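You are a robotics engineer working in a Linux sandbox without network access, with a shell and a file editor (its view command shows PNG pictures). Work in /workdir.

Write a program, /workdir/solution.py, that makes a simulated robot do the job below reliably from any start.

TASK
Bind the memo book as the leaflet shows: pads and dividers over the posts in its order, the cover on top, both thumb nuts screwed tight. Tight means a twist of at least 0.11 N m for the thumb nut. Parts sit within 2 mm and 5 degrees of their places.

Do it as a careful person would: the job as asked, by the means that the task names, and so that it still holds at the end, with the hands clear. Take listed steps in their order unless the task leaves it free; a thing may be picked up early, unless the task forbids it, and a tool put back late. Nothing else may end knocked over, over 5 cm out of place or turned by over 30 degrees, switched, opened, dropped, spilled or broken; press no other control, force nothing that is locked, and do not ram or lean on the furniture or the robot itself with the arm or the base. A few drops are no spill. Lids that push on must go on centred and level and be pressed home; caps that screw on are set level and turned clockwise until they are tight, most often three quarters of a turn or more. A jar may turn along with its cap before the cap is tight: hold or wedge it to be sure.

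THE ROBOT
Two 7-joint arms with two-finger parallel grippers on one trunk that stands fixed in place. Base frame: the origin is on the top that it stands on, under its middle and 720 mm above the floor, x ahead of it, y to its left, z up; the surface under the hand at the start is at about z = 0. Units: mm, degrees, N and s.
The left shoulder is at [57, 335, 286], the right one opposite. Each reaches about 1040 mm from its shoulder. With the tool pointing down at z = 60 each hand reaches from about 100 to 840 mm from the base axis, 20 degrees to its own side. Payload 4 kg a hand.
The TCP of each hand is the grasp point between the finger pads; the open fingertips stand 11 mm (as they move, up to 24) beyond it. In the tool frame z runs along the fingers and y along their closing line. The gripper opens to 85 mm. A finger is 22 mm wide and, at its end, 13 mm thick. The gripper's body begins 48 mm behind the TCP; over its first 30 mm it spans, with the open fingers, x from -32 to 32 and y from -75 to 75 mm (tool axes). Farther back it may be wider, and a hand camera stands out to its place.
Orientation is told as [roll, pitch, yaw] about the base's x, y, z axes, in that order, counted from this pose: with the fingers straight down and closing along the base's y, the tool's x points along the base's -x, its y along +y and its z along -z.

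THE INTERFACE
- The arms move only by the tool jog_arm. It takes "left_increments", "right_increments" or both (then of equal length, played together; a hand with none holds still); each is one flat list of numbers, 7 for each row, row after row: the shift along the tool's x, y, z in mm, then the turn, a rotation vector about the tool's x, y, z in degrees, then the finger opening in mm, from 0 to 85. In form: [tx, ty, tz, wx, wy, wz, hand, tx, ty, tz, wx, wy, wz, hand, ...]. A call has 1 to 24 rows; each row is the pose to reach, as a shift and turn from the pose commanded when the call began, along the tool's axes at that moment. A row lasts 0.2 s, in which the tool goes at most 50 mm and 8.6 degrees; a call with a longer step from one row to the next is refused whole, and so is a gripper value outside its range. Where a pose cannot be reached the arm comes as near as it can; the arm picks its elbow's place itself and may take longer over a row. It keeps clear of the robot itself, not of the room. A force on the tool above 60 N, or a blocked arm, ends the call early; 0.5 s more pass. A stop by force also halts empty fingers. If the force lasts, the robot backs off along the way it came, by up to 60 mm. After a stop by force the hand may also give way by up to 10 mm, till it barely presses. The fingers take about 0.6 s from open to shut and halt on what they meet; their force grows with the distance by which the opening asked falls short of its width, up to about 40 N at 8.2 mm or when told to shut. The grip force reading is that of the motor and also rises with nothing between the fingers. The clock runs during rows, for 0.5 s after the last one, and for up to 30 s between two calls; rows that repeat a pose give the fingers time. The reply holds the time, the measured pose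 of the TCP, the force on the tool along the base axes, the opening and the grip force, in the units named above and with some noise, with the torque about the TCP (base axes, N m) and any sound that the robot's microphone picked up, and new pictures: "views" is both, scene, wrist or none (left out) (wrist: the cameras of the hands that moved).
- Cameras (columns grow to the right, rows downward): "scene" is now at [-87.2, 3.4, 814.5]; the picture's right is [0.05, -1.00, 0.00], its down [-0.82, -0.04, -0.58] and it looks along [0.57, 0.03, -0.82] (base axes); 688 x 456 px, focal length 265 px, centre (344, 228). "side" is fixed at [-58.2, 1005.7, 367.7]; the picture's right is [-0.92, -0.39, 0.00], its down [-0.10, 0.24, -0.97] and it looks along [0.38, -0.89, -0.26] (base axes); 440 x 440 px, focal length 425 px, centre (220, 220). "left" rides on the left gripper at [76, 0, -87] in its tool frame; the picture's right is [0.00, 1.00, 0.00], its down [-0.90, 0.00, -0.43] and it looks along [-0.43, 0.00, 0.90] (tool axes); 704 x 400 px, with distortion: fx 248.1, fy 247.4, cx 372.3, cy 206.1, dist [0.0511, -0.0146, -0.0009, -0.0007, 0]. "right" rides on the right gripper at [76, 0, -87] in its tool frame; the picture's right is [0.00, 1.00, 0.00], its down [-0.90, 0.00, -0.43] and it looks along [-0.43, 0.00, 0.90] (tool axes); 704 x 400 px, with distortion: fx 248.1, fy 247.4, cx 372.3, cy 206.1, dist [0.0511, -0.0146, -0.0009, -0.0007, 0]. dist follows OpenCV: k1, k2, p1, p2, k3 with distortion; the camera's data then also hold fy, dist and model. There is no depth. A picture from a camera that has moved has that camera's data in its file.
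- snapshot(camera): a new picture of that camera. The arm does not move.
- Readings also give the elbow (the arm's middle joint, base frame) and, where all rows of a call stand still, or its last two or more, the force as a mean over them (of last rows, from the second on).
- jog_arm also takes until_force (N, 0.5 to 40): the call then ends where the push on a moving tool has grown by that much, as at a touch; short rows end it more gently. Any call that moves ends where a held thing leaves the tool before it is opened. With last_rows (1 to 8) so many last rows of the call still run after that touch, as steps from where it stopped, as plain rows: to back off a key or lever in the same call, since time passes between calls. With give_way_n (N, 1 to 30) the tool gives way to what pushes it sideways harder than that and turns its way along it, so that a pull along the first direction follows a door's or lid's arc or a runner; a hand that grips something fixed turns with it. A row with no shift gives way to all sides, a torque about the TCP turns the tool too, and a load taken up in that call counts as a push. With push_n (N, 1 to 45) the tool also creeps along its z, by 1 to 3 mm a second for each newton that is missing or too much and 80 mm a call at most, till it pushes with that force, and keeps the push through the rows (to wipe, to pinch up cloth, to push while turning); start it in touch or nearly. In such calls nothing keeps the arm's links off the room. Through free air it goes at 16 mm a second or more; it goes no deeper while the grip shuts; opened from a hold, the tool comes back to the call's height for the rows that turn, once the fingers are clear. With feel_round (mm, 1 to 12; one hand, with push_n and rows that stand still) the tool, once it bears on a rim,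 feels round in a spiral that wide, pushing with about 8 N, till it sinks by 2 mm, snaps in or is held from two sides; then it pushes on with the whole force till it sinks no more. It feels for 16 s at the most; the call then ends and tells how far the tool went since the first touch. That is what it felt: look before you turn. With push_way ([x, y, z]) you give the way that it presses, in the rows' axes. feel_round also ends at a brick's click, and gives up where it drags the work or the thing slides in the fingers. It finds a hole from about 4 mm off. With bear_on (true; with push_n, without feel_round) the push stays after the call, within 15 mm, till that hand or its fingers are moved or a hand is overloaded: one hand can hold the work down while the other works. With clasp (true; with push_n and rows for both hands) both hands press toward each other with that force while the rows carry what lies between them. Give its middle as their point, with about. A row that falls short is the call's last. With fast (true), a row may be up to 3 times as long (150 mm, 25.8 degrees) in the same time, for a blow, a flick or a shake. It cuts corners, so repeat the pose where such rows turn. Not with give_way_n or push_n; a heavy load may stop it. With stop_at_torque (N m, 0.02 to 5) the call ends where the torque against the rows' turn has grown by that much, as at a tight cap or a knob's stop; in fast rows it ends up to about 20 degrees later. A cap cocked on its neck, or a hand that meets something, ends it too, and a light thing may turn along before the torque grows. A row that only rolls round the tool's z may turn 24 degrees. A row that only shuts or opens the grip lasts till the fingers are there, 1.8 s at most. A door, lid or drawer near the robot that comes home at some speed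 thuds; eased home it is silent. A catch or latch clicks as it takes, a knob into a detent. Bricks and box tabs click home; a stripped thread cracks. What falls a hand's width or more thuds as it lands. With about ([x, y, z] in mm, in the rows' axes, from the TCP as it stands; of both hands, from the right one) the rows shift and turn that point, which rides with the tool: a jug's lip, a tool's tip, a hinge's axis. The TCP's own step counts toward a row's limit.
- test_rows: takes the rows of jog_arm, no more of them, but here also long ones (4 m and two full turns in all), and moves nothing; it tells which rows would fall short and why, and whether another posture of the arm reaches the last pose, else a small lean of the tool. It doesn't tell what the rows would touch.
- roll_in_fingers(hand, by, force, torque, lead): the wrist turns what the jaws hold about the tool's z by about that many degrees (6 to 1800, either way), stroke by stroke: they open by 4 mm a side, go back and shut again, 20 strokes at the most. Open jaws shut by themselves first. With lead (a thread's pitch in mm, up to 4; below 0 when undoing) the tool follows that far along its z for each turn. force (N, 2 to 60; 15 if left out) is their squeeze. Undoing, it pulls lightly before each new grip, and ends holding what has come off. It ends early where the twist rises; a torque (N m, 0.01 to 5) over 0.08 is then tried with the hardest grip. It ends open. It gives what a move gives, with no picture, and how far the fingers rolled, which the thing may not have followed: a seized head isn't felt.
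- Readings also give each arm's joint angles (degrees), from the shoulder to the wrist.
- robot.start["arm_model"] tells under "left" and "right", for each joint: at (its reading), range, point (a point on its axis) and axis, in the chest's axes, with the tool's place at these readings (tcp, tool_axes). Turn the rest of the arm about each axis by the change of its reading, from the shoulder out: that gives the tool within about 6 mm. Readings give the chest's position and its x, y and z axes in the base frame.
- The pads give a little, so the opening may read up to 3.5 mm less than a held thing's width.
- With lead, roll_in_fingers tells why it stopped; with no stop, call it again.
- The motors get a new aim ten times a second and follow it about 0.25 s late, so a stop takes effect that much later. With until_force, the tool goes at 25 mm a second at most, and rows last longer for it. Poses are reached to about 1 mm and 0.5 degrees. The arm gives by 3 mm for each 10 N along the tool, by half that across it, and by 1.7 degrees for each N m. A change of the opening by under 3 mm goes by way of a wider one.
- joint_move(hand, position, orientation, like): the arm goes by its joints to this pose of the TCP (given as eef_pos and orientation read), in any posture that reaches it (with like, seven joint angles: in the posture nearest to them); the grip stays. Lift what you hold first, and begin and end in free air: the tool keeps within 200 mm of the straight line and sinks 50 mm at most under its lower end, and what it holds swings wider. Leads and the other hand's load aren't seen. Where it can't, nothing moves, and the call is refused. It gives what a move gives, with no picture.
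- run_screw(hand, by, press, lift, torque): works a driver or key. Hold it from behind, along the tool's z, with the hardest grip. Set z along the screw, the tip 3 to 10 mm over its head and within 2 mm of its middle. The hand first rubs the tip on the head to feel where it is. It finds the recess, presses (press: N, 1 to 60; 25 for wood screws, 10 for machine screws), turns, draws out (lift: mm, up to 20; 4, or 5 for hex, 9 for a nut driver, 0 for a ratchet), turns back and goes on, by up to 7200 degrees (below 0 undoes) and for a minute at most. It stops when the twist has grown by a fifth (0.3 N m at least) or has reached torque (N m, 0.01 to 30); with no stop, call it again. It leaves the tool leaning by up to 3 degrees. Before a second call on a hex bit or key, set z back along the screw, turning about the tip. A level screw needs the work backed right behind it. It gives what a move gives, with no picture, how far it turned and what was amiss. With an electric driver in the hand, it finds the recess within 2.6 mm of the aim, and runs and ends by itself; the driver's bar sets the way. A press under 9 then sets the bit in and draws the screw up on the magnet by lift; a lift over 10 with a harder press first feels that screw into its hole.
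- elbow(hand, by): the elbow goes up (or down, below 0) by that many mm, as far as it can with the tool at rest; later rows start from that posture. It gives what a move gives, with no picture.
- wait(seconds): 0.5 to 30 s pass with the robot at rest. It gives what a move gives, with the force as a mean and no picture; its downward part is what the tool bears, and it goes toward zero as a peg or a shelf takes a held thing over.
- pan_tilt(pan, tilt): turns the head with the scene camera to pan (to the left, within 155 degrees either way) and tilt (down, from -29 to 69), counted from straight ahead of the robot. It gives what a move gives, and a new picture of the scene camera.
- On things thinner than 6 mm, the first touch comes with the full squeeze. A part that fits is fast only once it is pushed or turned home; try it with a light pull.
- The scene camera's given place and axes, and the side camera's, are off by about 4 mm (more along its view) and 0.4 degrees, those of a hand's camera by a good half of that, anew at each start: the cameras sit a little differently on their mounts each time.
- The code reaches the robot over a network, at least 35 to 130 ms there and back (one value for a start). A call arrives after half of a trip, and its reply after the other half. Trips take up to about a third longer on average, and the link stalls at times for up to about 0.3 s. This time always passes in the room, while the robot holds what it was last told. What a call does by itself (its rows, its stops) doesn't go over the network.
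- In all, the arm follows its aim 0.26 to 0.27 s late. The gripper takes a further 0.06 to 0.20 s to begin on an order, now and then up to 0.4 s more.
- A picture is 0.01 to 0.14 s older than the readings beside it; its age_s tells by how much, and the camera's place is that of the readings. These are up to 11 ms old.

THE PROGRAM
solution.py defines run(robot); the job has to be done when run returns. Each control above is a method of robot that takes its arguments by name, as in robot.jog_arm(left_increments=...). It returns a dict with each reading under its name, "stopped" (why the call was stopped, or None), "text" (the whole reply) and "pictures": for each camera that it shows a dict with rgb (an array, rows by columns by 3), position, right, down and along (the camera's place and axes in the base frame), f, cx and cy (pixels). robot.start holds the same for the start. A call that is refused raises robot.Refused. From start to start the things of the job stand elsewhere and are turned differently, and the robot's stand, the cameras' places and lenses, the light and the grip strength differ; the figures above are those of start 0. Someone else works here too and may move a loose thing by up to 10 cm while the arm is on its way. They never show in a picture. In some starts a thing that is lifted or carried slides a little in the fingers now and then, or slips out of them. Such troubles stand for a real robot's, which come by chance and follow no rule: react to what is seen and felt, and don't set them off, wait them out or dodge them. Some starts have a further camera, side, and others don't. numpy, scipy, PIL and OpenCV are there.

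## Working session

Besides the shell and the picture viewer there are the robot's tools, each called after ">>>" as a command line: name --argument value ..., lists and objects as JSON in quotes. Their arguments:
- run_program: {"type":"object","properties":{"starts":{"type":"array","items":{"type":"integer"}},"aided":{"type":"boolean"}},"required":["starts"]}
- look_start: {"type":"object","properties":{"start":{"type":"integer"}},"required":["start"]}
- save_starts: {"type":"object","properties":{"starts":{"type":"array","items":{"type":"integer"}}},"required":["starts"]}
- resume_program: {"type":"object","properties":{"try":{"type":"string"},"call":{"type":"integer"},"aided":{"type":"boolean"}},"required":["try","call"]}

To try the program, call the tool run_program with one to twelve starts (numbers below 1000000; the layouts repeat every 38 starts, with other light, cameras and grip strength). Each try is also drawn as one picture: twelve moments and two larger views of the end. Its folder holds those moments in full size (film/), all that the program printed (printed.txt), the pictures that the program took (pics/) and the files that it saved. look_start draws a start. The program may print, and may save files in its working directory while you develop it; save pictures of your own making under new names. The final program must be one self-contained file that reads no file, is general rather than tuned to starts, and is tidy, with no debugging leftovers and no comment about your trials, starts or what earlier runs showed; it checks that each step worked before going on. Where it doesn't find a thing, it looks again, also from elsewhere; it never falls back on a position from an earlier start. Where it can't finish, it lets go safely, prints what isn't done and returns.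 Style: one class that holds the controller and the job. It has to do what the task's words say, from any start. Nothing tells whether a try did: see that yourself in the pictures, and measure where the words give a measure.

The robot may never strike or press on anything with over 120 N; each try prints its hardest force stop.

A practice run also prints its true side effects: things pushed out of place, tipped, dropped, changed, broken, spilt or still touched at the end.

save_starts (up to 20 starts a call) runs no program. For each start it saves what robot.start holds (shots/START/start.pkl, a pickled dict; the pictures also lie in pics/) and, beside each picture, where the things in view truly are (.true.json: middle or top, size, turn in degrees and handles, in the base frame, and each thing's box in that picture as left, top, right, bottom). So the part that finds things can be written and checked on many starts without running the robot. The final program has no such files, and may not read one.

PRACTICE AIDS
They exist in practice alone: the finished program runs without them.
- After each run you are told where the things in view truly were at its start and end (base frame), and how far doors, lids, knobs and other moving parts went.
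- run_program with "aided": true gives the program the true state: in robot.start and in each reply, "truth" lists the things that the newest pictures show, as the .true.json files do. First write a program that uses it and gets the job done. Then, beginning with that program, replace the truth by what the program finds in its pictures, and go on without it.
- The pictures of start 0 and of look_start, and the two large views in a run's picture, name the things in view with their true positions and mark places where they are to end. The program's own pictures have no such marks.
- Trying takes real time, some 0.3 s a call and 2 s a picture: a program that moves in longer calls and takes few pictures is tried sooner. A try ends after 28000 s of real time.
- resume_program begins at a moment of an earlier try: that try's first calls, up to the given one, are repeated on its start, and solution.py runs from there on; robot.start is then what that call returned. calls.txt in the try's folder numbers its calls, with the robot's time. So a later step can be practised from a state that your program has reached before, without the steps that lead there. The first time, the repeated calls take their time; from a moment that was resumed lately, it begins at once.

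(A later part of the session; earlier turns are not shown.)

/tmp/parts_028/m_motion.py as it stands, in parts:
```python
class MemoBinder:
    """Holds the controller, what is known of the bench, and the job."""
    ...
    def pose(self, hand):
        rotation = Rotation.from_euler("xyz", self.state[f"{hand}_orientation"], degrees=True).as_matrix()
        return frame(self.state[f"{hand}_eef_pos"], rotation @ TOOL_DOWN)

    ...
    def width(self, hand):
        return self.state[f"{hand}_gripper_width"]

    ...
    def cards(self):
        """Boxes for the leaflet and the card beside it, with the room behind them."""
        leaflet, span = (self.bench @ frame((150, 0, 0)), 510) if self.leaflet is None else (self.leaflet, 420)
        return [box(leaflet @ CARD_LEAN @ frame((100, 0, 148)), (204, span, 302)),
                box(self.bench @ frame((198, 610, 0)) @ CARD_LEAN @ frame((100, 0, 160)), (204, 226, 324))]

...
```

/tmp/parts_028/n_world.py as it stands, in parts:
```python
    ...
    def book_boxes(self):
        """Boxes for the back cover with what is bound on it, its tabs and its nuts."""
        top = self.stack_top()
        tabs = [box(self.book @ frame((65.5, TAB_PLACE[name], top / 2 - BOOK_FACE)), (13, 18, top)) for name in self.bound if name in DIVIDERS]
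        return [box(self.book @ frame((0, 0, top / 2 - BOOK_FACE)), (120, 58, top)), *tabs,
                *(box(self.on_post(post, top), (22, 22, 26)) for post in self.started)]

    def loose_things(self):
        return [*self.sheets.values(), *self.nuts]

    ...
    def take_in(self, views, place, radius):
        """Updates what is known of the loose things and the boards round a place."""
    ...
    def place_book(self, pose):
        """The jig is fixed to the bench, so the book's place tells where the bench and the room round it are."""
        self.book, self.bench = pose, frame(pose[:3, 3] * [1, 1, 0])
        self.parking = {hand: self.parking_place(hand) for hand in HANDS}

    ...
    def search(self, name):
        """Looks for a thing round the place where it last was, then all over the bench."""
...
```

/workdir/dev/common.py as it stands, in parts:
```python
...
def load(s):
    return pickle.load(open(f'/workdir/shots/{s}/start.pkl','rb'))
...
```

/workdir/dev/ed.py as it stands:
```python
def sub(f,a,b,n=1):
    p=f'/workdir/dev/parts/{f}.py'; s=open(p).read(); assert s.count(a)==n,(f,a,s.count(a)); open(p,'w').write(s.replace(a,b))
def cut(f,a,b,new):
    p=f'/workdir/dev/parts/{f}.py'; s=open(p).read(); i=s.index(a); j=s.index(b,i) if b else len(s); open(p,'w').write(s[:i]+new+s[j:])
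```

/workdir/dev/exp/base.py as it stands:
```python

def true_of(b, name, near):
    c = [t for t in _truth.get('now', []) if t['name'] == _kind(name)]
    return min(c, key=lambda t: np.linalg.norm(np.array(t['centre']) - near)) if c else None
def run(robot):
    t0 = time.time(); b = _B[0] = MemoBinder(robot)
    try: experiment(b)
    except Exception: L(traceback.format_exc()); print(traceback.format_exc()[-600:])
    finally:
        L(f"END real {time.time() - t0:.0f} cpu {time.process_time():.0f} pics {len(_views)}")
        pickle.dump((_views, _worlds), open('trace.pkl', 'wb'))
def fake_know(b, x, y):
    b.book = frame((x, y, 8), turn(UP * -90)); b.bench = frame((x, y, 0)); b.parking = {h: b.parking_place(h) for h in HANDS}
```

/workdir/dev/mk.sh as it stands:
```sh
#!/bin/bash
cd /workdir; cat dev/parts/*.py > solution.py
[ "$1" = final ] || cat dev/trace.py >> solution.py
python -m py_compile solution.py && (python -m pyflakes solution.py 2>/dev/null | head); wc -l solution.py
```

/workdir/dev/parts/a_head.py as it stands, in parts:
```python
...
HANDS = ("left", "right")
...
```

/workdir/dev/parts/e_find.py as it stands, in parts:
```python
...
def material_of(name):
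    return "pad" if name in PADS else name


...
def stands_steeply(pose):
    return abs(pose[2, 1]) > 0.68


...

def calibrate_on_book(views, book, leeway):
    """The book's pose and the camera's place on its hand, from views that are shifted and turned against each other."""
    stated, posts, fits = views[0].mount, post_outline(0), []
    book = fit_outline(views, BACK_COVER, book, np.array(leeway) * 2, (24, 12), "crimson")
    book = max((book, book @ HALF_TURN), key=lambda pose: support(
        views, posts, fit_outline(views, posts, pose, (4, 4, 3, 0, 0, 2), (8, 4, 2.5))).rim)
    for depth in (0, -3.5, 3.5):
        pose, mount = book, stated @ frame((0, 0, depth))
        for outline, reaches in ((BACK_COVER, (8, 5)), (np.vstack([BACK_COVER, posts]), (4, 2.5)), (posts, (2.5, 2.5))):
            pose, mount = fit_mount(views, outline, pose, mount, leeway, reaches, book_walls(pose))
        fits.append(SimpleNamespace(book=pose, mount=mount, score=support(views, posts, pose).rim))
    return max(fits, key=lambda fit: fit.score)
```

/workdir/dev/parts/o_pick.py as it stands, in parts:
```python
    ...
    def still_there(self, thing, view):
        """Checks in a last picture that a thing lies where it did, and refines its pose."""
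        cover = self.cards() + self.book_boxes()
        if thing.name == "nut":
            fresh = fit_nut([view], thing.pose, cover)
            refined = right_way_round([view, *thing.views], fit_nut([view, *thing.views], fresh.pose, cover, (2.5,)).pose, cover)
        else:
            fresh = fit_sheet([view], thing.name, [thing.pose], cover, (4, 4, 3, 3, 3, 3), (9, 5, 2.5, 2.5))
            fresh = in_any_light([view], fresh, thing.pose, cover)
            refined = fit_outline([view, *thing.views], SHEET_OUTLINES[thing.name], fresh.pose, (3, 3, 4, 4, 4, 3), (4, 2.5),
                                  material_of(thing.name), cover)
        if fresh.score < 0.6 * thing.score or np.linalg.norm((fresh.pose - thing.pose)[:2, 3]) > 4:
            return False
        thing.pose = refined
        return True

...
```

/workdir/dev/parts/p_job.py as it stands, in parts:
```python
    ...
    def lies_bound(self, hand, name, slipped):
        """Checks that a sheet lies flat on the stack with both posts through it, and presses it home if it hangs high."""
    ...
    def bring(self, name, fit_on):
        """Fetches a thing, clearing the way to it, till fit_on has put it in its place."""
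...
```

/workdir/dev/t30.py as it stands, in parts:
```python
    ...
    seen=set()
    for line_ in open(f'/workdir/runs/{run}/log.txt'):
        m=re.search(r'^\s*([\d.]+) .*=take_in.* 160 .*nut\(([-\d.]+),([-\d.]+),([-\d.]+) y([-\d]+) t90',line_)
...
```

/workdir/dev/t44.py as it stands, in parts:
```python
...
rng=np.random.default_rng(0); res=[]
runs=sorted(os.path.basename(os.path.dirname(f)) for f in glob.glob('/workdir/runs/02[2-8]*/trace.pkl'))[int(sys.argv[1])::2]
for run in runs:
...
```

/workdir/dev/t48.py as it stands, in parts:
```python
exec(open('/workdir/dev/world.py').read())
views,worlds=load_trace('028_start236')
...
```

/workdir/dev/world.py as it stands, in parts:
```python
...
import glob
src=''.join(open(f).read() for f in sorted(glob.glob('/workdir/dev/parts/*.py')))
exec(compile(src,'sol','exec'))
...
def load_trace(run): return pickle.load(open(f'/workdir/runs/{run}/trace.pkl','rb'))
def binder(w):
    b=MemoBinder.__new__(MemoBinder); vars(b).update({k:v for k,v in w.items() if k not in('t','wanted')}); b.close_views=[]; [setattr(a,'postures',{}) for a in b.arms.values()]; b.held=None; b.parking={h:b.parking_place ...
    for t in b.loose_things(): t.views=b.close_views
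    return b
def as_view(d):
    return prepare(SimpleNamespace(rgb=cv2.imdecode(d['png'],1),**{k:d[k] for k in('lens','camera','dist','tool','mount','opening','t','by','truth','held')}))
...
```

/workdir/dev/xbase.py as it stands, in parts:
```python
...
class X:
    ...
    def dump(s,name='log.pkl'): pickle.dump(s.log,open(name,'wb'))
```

```bash
cd /workdir; cat > /tmp/e.py <<'E'
exec(open('/workdir/dev/ed.py').read())
sub('o_pick','''        """Checks in a last picture that a thing lies where it did, and refines its pose."""
        cover = self.cards() + self.book_boxes()
''','''        """Checks in a last picture that a thing lies where it did, and refines its pose; a steep sheet is seen edge on."""
        cover = self.cards() + self.book_boxes()
        if thing.name != "nut" and stands_steeply(thing.pose):
            return True
''')
E
python3 /tmp/e.py; cat dev/x.sh; cat dev/exp/unw.py; cat dev/exp/drops.py; awk '$0 ~ /(39[89]|40[0-3])\.[0-9]/' runs/028_start236/calls.txt | cut -c1-120 | head; head -3 runs/028_start236/calls.txt | cut -c1-200
```

```text
#!/bin/bash
cd /workdir; cat dev/parts/*.py dev/trace.py dev/exp/base.py dev/exp/$1.py > solution.py; python -m py_compile solution.py
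def adopt(b, run, t):
    views, worlds = pickle.load(open(f'/workdir/runs/{run}/trace.pkl', 'rb')); w = worlds[0]
    for k in ('sheets', 'nuts', 'boards', 'leaflet', 'bound', 'started'): setattr(b, k, w[k])
    b.place_book(w['book'])
def experiment(b):
    adopt(b, '025_start198', 0)
    b.park('left'); b.park('right'); print(b.call('joint_move', hand='right', position=[532.8,-119.1,340.7], orientation=[0.,0.,0.], like=[172.,-36,125,63,29,93,137])['text'][:100])
    print(b.joints('right')); t0 = b.state['t']
    print(b.travel('right', tool_pose((510.6, -59.7, 406.2), 0)), b.joints('right'), b.state['t'] - t0)
    for like, hand in (([91, -14, 161, 100, 5, 67, 118], 'right'), ([172, -10, 164, 100, -2, 47, -123], 'left'), ([0, 14, 0, 100, 170, -67, 0], 'left')):
        b.park('right'); b.park('left'); p = b.parking[hand]
        like = np.array(like, float); like[0] = wrap(p.joints[0] + (like[2] if abs(like[2]) > 90 else 0))
        r = b.call('joint_move', hand=hand, position=p.place.tolist(), orientation=[0., 0., p.yaw], like=like.tolist()); print(r['text'][:120].replace('\n', ' '), b.joints(hand))
        t0 = b.state['t']; b.take_turn(hand); print(b.joints(hand), b.state['t'] - t0)
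_tv = MemoBinder.travel; _drops = {}; _rng = [None]
def _tv2(self, hand, goal, height=105.0, load=np.zeros((0, 4)), opening=None, look=False):
    key = (len(self.bound), len(self.started))
    if self.held and len(load) and self.over_book(goal[:3, 3], 140, 90) and _drops.get(key, 0) < 1:
        poses = next(self.ways(hand, goal, height, np.vstack([hand_spheres(self.width(hand)), load])), None)
        if poses:
            _drops[key] = 1; d = _rng[0].uniform(0, 100); fine = [self.pose(hand)]
            for p in poses: fine += line(fine[-1], p, 5, 2)
            k = max([i for i, p in enumerate(fine) if np.linalg.norm((p - goal)[:2, 3]) >= d] or [0]); a = max(k - 6, 0)
            way = [p for p in poses if np.linalg.norm((p - goal)[:2, 3]) > np.linalg.norm((fine[a] - goal)[:2, 3]) + 1]
            self.jog(hand, way + line(way[-1] if way else self.pose(hand), fine[a])); was = self.opening[hand]
            self.jog(hand, line(self.pose(hand), fine[min(k + 2, len(fine) - 1)], 25), opening=self.held.width + 8, hold=2)
            self.jog(hand, [self.pose(hand)], opening=was, hold=3, look=True)
            t = true_of(self, self.held.name, self.held_pose()[:3, 3])
            L('DROP', self.held.name, f'd{d:.0f}', _p(self.held_pose()), 'stack', self.stack_top(), [(np.round(np.array(t['centre']) - self.bench[:3, 3]).tolist(), t['yaw'], t['tilt']) for t in _truth.get('now', []) if t['name'] == _kind(self.held.name) and np.linalg.norm((np.array(t['centre']) - self.held_pose()[:3, 3])[:2]) < 110])
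            return False
    return _tv(self, hand, goal, height, load, opening, look)
MemoBinder.travel = _tv2
MemoBinder.tighten = lambda self, post: True
MemoBinder.holds_tight = lambda self, post: True
_sw = MemoBinder.sweep; _sweeps = [0]
def _sw2(self, found):
    _sweeps[0] += not found()
    if _sweeps[0] > 2: raise RuntimeError('too many sweeps')
    return _sw(self, found)
MemoBinder.sweep = _sw2
def experiment(b):
    _rng[0] = np.random.default_rng(int(abs(sum(b.state['left_eef_pos']) * 10 + b.state['pictures']['scene']['rgb'].sum() % 1000)))
    b.run()
177 398.6 s jog_arm
178 399.5 s jog_arm
179 401.4 s jog_arm
1 4.3 s elbow
2 4.4 s test_rows
3 6.1 s jog_arm
```

```bash
cd /workdir; cat dev/exp/base.py; ls dev/exp; cat dev/exp/sill.py | head -20; ls runs/028_start236; awk '$0 ~ / (69[5-9]|70[0-4])\.[0-9]/' runs/028_start265/calls.txt; ls runs/024_start35; grep -n 'DROP' runs/024_start*/log.txt | grep -E ', (4[0-9]|[5-9][0-9])\)' | cut -c1-250
```

```text
def true_of(b, name, near):
    c = [t for t in _truth.get('now', []) if t['name'] == _kind(name)]
    return min(c, key=lambda t: np.linalg.norm(np.array(t['centre']) - near)) if c else None
def run(robot):
    t0 = time.time(); b = _B[0] = MemoBinder(robot)
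    try: experiment(b)
    except Exception: L(traceback.format_exc()); print(traceback.format_exc()[-600:])
    finally:
        L(f"END real {time.time() - t0:.0f} cpu {time.process_time():.0f} pics {len(_views)}")
        pickle.dump((_views, _worlds), open('trace.pkl', 'wb'))
def fake_know(b, x, y):
    b.book = frame((x, y, 8), turn(UP * -90)); b.bench = frame((x, y, 0)); b.parking = {h: b.parking_place(h) for h in HANDS}
base.py
drops.py
ends.py
flat.py
flat2.py
flat3.py
hand.py
sill.py
sill2.py
sill3.py
unw.py
def adopt(b, run, t):
    views, worlds = pickle.load(open(f'/workdir/runs/{run}/trace.pkl', 'rb')); w = max((w for w in worlds if w['t'] < t + 0.1), key=lambda w: w['t'])
    for k in ('sheets', 'nuts', 'boards', 'leaflet', 'bound', 'started'): setattr(b, k, w[k])
    b.place_book(w['book'])
    for t in b.loose_things(): t.views = b.close_views
def experiment(b):
    five = b.state['left_eef_pos'] and find_book([b.view(c) for c in ('scene', *HANDS)]).pose[1, 3] > -100
    run, t, hand = ('017_start81', 581.6, 'left') if five else ('017_start79', 838.7, 'right')
    adopt(b, run, t); g = b.grasps(b.sheets['cover'], True, hands=[hand])[0]; print(_s(g))
    b.take_turn(hand); print(b.travel(hand, b.hover(g.tool), 130, opening=85))
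    b.opening[hand] = 71.0
    r = b.call('jog_arm', **b.rows(hand, line(b.pose(hand), g.tool @ APPROACH, 20) + [g.tool @ APPROACH]), until_force=6); print(r['text'][:600])
    b.move(hand, b.hover(g.tool), 15, opening=85); b.opening[hand] = 71.0
    for p in line(b.pose(hand), g.tool @ APPROACH, 4) + line(g.tool @ APPROACH, g.tool, 3):
        b.jog(hand, [p], hold=2); S = hand_spheres(71); P = b.pose(hand)
        d = [box_distance(apply(P, S[:, :3]), s) - S[:, 3] for s in (b.sill(), b.cards()[0])]
        print(_hand(b, hand), b.state[hand + '_ft_torque'], [(round(x.min()), int(x.argmin())) for x in d])
        if np.linalg.norm(b.force(hand)) > 12: break
calls.txt
film
film.png
log.txt
pics
printed.txt
solution.py
trace.pkl
295 695.6 s jog_arm
296 695.9 s test_rows
297 698.6 s jog_arm
298 698.8 s test_rows
299 699.9 s jog_arm
300 700.1 s test_rows
301 703.4 s jog_arm
log.txt
pics
printed.txt
solution.py
runs/024_start35/log.txt:27: 215.9    DROP pink d29 (292.6,2.2,81.1 y-97 t3.0) stack 8.0 [([5.0, 51.0, 38.0], -107.0, 64)]
```

```bash
cd /workdir; cat > dev/exp/steep.py <<'E'
def adopted(robot, run, t):
    views, worlds = pickle.load(open(f'/workdir/runs/{run}/trace.pkl', 'rb')); w = max((w for w in worlds if w['t'] < t + 0.1), key=lambda w: w['t'])
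    b = MemoBinder.__new__(MemoBinder); vars(b).update({k: v for k, v in w.items() if k not in ('t', 'wanted')})
    b.robot, b.state, b.close_views, b.held, b.last_places, b.tight = robot, robot.start, [], None, {}, []
    b.state.setdefault('pictures', {})
    b.opening = {h: float(np.clip(b.width(h), 0, 85)) for h in HANDS}; b.place_book(w['book'])
    for s in b.loose_things(): s.views = None
    for s in b.sheets.values(): s.fits = {material_of(s.name): SimpleNamespace(name=s.name, pose=s.pose, score=s.score)}
    return b
def run(robot):
    t0, t = time.time(), robot.start['t']
    try:
        if t < 500:
            b = _B[0] = adopted(robot, '028_start236', t); b.bring('green', b.thread)
        else:
            b = _B[0] = adopted(robot, '028_start265', t); b.sheets.pop('purple'); b.active = 'left'; b.last_places['purple'] = np.array([289., 180, 75])
            print(b.lies_bound('left', 'purple', True)); b.bring('purple', b.thread)
        print(b.bound)
    except Exception: print(traceback.format_exc()[-900:])
    finally: pickle.dump((_views, _worlds), open('trace.pkl', 'wb'))
E
dev/x.sh steep
```

```text
(no output)
```

>>> resume_program --try "028_start236" --call 179 --aided true

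```text
start 236: the program ran to its end; ended at 581 s after 73 calls; force stops 0; side effects: none; picture: runs/029_start236/film.png
truly, at the start (base frame, mm): punched note pad middle [417.0, 235.0, 7.0], turned -1.0 degrees; tab divider middle [254.0, 158.0, 19.0], turned -99.0 degrees; punched note pad middle [288.0, -413.0, 19.0], turned -105.0 degrees; tab divider middle [379.0, -447.0, 19.0], turned -89.0 degrees; punched note pad middle [113.0, 124.0, 17.0], turned -114.0 degrees; tab divider middle [205.0, -450.0, 19.0], turned -89.0 degrees; punched note pad middle [473.0, -507.0, 19.0], turned 60.0 degrees; front cover middle [492.0, 175.0, 12.0], turned -138.0 degrees; thumb nut middle [338.0, 39.0, 8.0], turned -169.0 degrees; thumb nut middle [237.0, -242.0, 8.0], turned -143.0 degrees; leaflet middle [607.0, -120.0, 118.0], turned -90.0 degrees; page rest middle [335.0, -441.0, 9.0], turned -89.0 degrees; nut board middle [400.0, -120.0, 8.0], turned -90.0 degrees; page rest middle [298.0, 157.0, 9.0], turned -99.0 degrees
truly, at the end (base frame, mm): punched note pad middle [290.0, -120.0, 12.0], turned -91.0 degrees; tab divider middle [290.0, -127.0, 17.0], turned -91.0 degrees; punched note pad middle [290.0, -120.0, 22.0], turned -91.0 degrees; tab divider middle [290.0, -127.0, 27.0], turned -91.0 degrees; punched note pad middle [291.0, -120.0, 32.0], turned -91.0 degrees; tab divider middle [205.0, -450.0, 19.0], turned -89.0 degrees; punched note pad middle [473.0, -507.0, 19.0], turned 60.0 degrees; front cover middle [492.0, 175.0, 12.0], turned -138.0 degrees; thumb nut middle [338.0, 39.0, 8.0], turned -169.0 degrees; thumb nut middle [237.0, -242.0, 8.0], turned -143.0 degrees; back cover middle [290.0, -120.0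, 31.0], turned -91.0 degrees; nut board middle [400.0, -120.0, 8.0], turned -90.0 degrees; pen end knob middle [300.0, 425.0, 19.0], turned -90.0 degrees; beehive bead middle [250.0, 425.0, 22.0], turned -90.0 degrees; round bead middle [350.0, 475.0, 19.0], turned -90.0 degrees; page rest middle [298.0, 157.0, 9.0], turned -99.0 degrees
['pink', 'orange', 'yellow', 'teal', 'green']
```

```bash
cd /workdir; grep -v '=travel' runs/029_start236/log.txt | cut -c1-250
```

```text
 397.8  bring green thread
 397.8   next move[green(113.0,125.8,17.1 y-113 t28.0) s0.94 book=True ['r6.9', 'r7.4', 'l10.5'] grasp[r<109.9,118.4,20.7 y-113 t0> c6.9 u8 p-0 r-28 o66 b4.7]] 6.0s
 410.6   =take_in 2items [113.  125.8  17.1] 160 -> None 
 410.6   next move[green(113.0,125.8,17.1 y-113 t28.0) s0.52 book=True ['r6.7', 'r7.7', 'l10.5'] grasp[r<109.9,118.4,20.7 y-113 t0> c6.7 u8 p-0 r-28 o66 b4.7]] 4.2s
 424.9   =take_in 2items [113.  125.8  17.1] 160 -> None green(142.5,115.1,0.8 y81 t12.7)s0.53 err[ 18.5  -1.9 -27.2]y180t-66
 424.9   next move[green(142.5,115.1,0.8 y81 t12.7) s0.53 book=True [] ] 2.2s
 424.9   pick move[green(142.5,115.1,0.8 y81 t12.7) s0.53 book=True [] ]
 424.9   =pick -> False 
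 424.9   next move[green(142.5,115.1,0.8 y81 t12.7) s0.53 book=True [] ] 1.5s
 456.2   =take_in 2items [142.5 115.1   0.8] 160 -> None  missing ['green'] nuts2
 456.2   search green
 474.5    =take_in 2items [142.5 115.1   0. ] 220 -> None green(124.0,116.6,27.8 y81 t78.4)s0.80 err[-0.  -0.4 -0.2]y180t-1 nut(337.5,38.5,7.3 y0 t0.0)s0.79 err[-0.5 -0.5 -0.7]y0t0
 474.5   next move[green(124.0,116.6,27.8 y81 t78.4) s0.80 book=True ['r4.9', 'l6.1', 'l6.2', 'r7.5'] grasp[r<131.3,115.4,64.4 y-99 t12> c4.9 u0 p0 r-90 o32 b15.0]] 0.9s
 493.9   =take_in 2items [124.  116.6  27.8] 160 -> None green(123.9,117.0,28.8 y-99 t78.6)s0.96 err[-0.1 -0.   0.8]y-0t-0
 493.9   next move[green(123.9,117.0,28.8 y-99 t78.6) s0.96 book=True ['r4.7', 'l6.2', 'l6.3', 'r7.7'] grasp[r<131.1,115.8,65.4 y-99 t11> c4.7 u-0 p0 r-90 o32 b15.0]] 1.0s
 493.9   pick move[green(123.9,117.0,28.8 y-99 t78.6) s0.96 book=True ['r4.7', 'l6.2', 'l6.3', 'r7.7'] grasp[r<131.1,115.8,65.4 y-99 t11> c4.7 u-0 p0 r-90 o32 b15.0]]
 503.2    =still_there green(123.9,117.0,28.8 y-99 t78.6) s0.96 view -> True  err[-0.1 -0.   0.8]y-0t-0
 512.7    =creep right <131.1,115.8,65.4 y-99 t11> 3.5 10 -> True <130.9,116.2,65.4 y-99 t12> F[ 0.8 -0.9 -0.8] w31.3
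 513.7    =reach_down right <131.1,115.8,65.4 y-99 t11> 32.0 -> True <131.3,115.7,65.0 y-99 t11> F[ 1.2  0.4 -0.2] w31.3
 515.2    =set_opening right -1.0 -> True <131.3,115.7,65.0 y-99 t11> F[0.3 1.3 0. ] w7.8
 517.6    =creep right <131.3,115.7,97.0 y-99 t11> 15 0 -> True <131.7,115.8,96.4 y-99 t11> F[-0.1  0.6 -0.9] w7.8
 519.1    =still_held -> True grip[-0.3 -1.2 36. ] p0.0 r-88.7 fit0.80 err[-0.9 -0.4  1.4]y179t-1
 519.1   =pick -> True 
 519.1   =ready_for_book -> False 
 519.1   set_down
 523.6    =still_held -> True grip[-0.5 -0.2 36.7] p0.0 r-89.8 fit0.84 err[ 0.5 -0.6  1.3]y-0t-0
 528.6    =creep right <210.5,17.5,52.3 y-99 t35> 3 11 -> False <210.5,17.6,56.3 y-99 t35> F[-0.3  0.1  0. ] w7.8
 529.8    =set_opening right 18.8 -> True <210.5,17.7,56.3 y-99 t35> F[ 0.7  0.5 -0.1] w19.3
 531.2   next move[green(189.5,20.4,4.0 y-99 t0.0) s0.96 book=True ['r0.0', 'l0.6', 'l0.7', 'r4.7'] grasp[r<189.5,20.4,21.2 y-99 t0> c0.0 u0 p0 r0 o69 b4.7]] 4.0s
 539.3   =take_in 2items [189.5  20.4   4. ] 160 -> None green(206.1,18.9,4.6 y-99 t0.4)s0.93 err[ 0.1 -0.1  0.6]y1t0 nut(336.8,39.2,8.0 y0 t0.0)s0.92 err[-1.2  0.2 -0. ]y0t0
 539.3   next move[green(206.1,18.9,4.6 y-99 t0.4) s0.93 book=True ['r0.1', 'l0.6', 'l0.7', 'r3.2'] grasp[r<206.1,18.9,21.2 y-99 t0> c0.1 u0 p0 r0 o69 b4.7]] 3.2s
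 539.3   pick move[green(206.1,18.9,4.6 y-99 t0.4) s0.93 book=True ['r0.1', 'l0.6', 'l0.7', 'r3.2'] grasp[r<206.1,18.9,21.2 y-99 t0> c0.1 u0 p0 r0 o69 b4.7]]
 548.3     fit green(206.0,18.6,4.0 y-99 t0.3) s0.93  err[-0.  -0.4  0. ]y1t0
 548.3    =still_there green(206.1,18.9,4.7 y-99 t0.3) s0.93 view -> True  err[ 0.1 -0.1  0.7]y1t0
 559.7    =creep right <206.1,18.9,21.2 y-99 t0> 3.5 10 -> True <206.4,18.4,21.2 y-99 t0> F[-0.4 -0.2 -0.5] w68.9
 560.8    =reach_down right <206.1,18.9,21.2 y-99 t0> 69.0 -> True <206.5,18.5,21.4 y-99 t0> F[-1.1 -0.2 -0.6] w68.9
 562.7    =set_opening right 47.0 -> True <205.9,18.9,21.6 y-99 t0> F[ 0.5 -0.4  0.7] w55.9
 565.1    =creep right <205.9,18.9,53.6 y-99 t0> 15 0 -> True <206.2,18.4,52.9 y-99 t0> F[ 0.  -0.7 -0.3] w55.9
 566.6    =still_held -> True grip[-0.7  0.3 17.6] p0.2 r-0.4 fit0.92 err[-0.1  0.1 -0.3]y-0t0
 566.6   =pick -> True 
 566.6   thread
 568.6    =still_held -> True grip[-0.6  0.2 17.4] p-0.0 r-0.6 fit0.92 err[-0.2  0.2 -0.2]y-0t0
 574.6    =creep right <290.6,-119.5,71.4 y-91 t1> 4.5 20 -> True <290.3,-119.7,70.7 y-91 t1> F[ 0.1  1.2 -1.3] w55.9
 576.9    =creep right <290.3,-119.7,49.8 y-91 t1> 4.5 4 -> True <290.5,-120.1,49.5 y-90 t1> F[-0.4  0.2  0.8] w55.9
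 576.9    =slide_down 28.4 -> True bottom 28.1
 578.3    =set_opening right 66.9 -> True <290.5,-120.0,49.6 y-90 t1> F[ 0.7  0.7 -0.2] w67.3
 579.9    lies_bound right green
 581.3      fit green(290.7,-119.7,32.3 y-91 t1.1) s0.87  err[-0.3  0.3  0.3]y0t1
 581.3     =measure_posts view -> None (290.1,-120.1,8.0 y-91 t0.0)
 581.3    =lies_bound -> True 
 581.3   =thread -> True 
```

>>> resume_program --try "028_start265" --call 297 --aided true

```text
start 265: the program ran to its end; ended at 937 s after 78 calls; force stops 0; side effects: none; picture: runs/030_start265/film.png
truly, at the start (base frame, mm): punched note pad middle [251.0, 494.0, 24.0], turned 177.0 degrees; tab divider middle [229.0, 508.0, 19.0], turned -103.0 degrees; punched note pad middle [447.0, -166.0, 20.0], turned 92.0 degrees; tab divider middle [347.0, -159.0, 19.0], turned -78.0 degrees; punched note pad middle [184.0, 253.0, 4.0], turned -173.0 degrees; tab divider middle [177.0, -196.0, 19.0], turned -78.0 degrees; punched note pad middle [148.0, -155.0, 24.0], turned 118.0 degrees; front cover middle [108.0, 514.0, 15.0], turned 149.0 degrees; thumb nut middle [318.0, 373.0, 8.0], turned -100.0 degrees; thumb nut middle [451.0, 275.0, 8.0], turned 50.0 degrees; nut board middle [400.0, 180.0, 8.0], turned -90.0 degrees; back cover middle [290.0, 180.0, 31.0], turned -90.0 degrees; page rest middle [273.0, 505.0, 9.0], turned -103.0 degrees; leaflet middle [607.0, 180.0, 118.0], turned -90.0 degrees; page rest middle [303.0, -162.0, 9.0], turned -78.0 degrees; pen end knob middle [300.0, 725.0, 19.0], turned -90.0 degrees
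truly, at the end (base frame, mm): punched note pad middle [291.0, 179.0, 12.0], turned -90.0 degrees; tab divider middle [291.0, 173.0, 17.0], turned -90.0 degrees; punched note pad middle [501.0, -173.0, 7.0], turned 92.0 degrees; tab divider middle [291.0, 173.0, 19.0], turned -90.0 degrees; punched note pad middle [291.0, 180.0, 24.0], turned -90.0 degrees; tab divider middle [272.0, 169.0, 29.0], turned -86.0 degrees; punched note pad middle [189.0, -20.0, 4.0], turned 118.0 degrees; front cover middle [108.0, 514.0, 15.0], turned 149.0 degrees; thumb nut middle [318.0, 373.0, 8.0], turned -100.0 degrees; thumb nut middle [451.0, 275.0, 8.0], turned 50.0 degrees; back cover middle [291.0, 180.0, 31.0], turned -90.0 degrees; nut board middle [400.0, 180.0, 8.0], turned -90.0 degrees; page rest middle [273.0, 505.0, 9.0], turned -103.0 degrees; page rest middle [303.0, -162.0, 9.0], turned -78.0 degrees; bead board middle [300.0, 750.0, 10.0], turned -90.0 degrees; leaflet middle [607.0, 180.0, 118.0], turned -90.0 degrees
False
Traceback (most recent call last):
  File "solution.py", line 2335, in run
    print(b.lies_bound('left', 'purple', True)); b.bring('purple', b.thread)
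                                                 ~~~~~~~^^^^^^^^^^^^^^^^^^^^
  File "solution.py", line 2233, in g
    try: r = f(self, *a, **k)
             ~^^^^^^^^^^^^^^^
  File "solution.py", line 2150, in bring
    move = self.prepare_move(name)
  File "solution.py", line 1833, in prepare_move
    raise RuntimeError(f"the {title(name)} could not be seen clearly")
RuntimeError: the purple divider could not be seen clearly
```

```bash
cd /workdir; export OMP_NUM_THREADS=1 OPENBLAS_NUM_THREADS=1; cat > dev/t49.py <<'E'
import sys
W=open('/workdir/dev/world.py').read()
if sys.argv[1]=='old': W=W.replace('/workdir/dev/parts/','/tmp/parts_028/')
exec(W)
import os,re
out={}
runs=sorted(os.path.basename(os.path.dirname(f)) for f in glob.glob('/workdir/runs/02[2-8]*/trace.pkl'))
for run in runs:
    views,worlds=load_trace(run)
    if not worlds or not views[0]['truth'] and not views[-1]['truth']: continue
    log=open(f'/workdir/runs/{run}/log.txt').read(); m=re.search(r'([\d.]+)\s+=take_in',log)
    if not m or 'calibrate' not in log: continue
    t1=float(m.group(1)); w=worlds[0]
    ds=[d for d in views if d['t']<=t1+.1 and d['by']=='look_at' and d['tool'][2,3]>215][-7:]
    b=binder(w); b.place_book(w['book']); ref=dict(b.sheets); b.sheets={}; b.nuts=[]; b.boards=[]
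    vs=[as_view(d) for d in ds]; t0=time.time(); b.take_in(vs,b.bench[:3,3],480); dt=time.time()-t0
    res={n:(round(float(np.linalg.norm((s.pose-ref[n].pose)[:3,3]))) if n in ref else -1, round(s.score,2)) for n,s in b.sheets.items()}
    print(run,len(ds),f'{dt:.0f}s','found',len(res),'off',{n:r for n,r in res.items() if not 0<=r[0]<8},'min %.2f'%min(r[1] for r in res.values()),flush=True)
E
(python3 dev/t49.py old > /tmp/old.txt 2>&1) & python3 dev/t49.py new > /tmp/new.txt 2>&1; wait; paste /tmp/old.txt <(cut -d' ' -f3- /tmp/new.txt) | cut -c1-200
```

```text
Still running in the background as job /tmp/bash_jobs.1000/a39cb7ea9df4 (pid 5414).
```

```bash
cat /tmp/bash_jobs.1000/a39cb7ea9df4/stdout
```

```text
022_start119 7 19s found 8 off {} min 0.89	18s found 8 off {} min 0.89
022_start15 7 18s found 8 off {} min 0.77	18s found 8 off {} min 0.77
022_start17 7 18s found 7 off {} min 0.82	18s found 7 off {} min 0.82
022_start18 7 18s found 8 off {'cover': (12, 0.92)} min 0.61	20s found 8 off {'cover': (12, 0.92)} min 0.63
022_start46 7 18s found 8 off {} min 0.84	18s found 8 off {} min 0.84
022_start52 7 20s found 8 off {} min 0.68	20s found 8 off {} min 0.68
022_start57 7 18s found 8 off {} min 0.82	18s found 8 off {} min 0.90
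022_start58 7 20s found 7 off {} min 0.64	20s found 7 off {} min 0.64
023_start102 7 14s found 8 off {} min 0.89	14s found 8 off {} min 0.88
023_start130 7 16s found 8 off {} min 0.81	16s found 8 off {} min 0.83
023_start138 7 17s found 8 off {} min 0.85	16s found 8 off {} min 0.85
023_start141 7 20s found 8 off {'blue': (8, 0.72)} min 0.72	20s found 8 off {'blue': (8, 0.73)} min 0.73
023_start173 7 18s found 7 off {} min 0.77	18s found 7 off {} min 0.77
023_start177 7 15s found 8 off {} min 0.84	16s found 8 off {} min 0.84
023_start180 7 17s found 8 off {} min 0.86	17s found 8 off {} min 0.86
023_start99 7 16s found 8 off {} min 0.87	16s found 8 off {} min 0.87
024_start29 7 19s found 7 off {} min 0.74	23s found 7 off {} min 0.74
024_start36 7 18s found 8 off {} min 0.87	18s found 8 off {} min 0.88
024_start72 7 17s found 8 off {} min 0.56	18s found 8 off {} min 0.56
024_start84 7 20s found 8 off {'cover': (13, 0.92)} min 0.74	19s found 8 off {'cover': (13, 0.92)} min 0.74
025_start198 7 22s found 8 off {} min 0.82	23s found 8 off {} min 0.82
025_start204 7 29s found 8 off {} min 0.69	30s found 8 off {} min 0.69
025_start219 7 27s found 7 off {} min 0.69	26s found 7 off {} min 0.69
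025_start220 7 26s found 8 off {} min 0.77	26s found 8 off {} min 0.77
025_start223 7 29s found 7 off {'cover': (20, 0.78)} min 0.68	28s found 7 off {'cover': (20, 0.78)} min 0.68
025_start224 7 30s found 8 off {} min 0.76	29s found 8 off {} min 0.76
025_start225 7 27s found 8 off {} min 0.82	28s found 8 off {} min 0.82
025_start227 7 23s found 7 off {} min 0.87	25s found 7 off {} min 0.87
028_start231 7 27s found 8 off {} min 0.84	26s found 8 off {} min 0.85
028_start233 7 24s found 8 off {'cover': (15, 0.91)} min 0.86	23s found 8 off {'cover': (15, 0.91)} min 0.86
028_start236 7 21s found 8 off {'cover': (13, 0.95), 'teal': (12, 0.82)} min 0.70	22s found 8 off {'cover': (13, 0.95), 'teal': (12, 0.82)} min 0.70
028_start241 7 17s found 8 off {'cover': (9, 0.88), 'orange': (13, 0.77)} min 0.75	17s found 8 off {'cover': (9, 0.88), 'orange': (13, 0.77)} min 0.75
028_start242 7 22s found 8 off {} min 0.73	21s found 8 off {} min 0.73
028_start246 7 20s found 8 off {} min 0.80	20s found 8 off {} min 0.80
028_start248 7 29s found 8 off {} min 0.79	28s found 8 off {} min 0.80
028_start265 7 19s found 7 off {} min 0.80	19s found 7 off {} min 0.80
```

```bash
cd /workdir; dev/mk.sh
```

```text
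2305 solution.py
```

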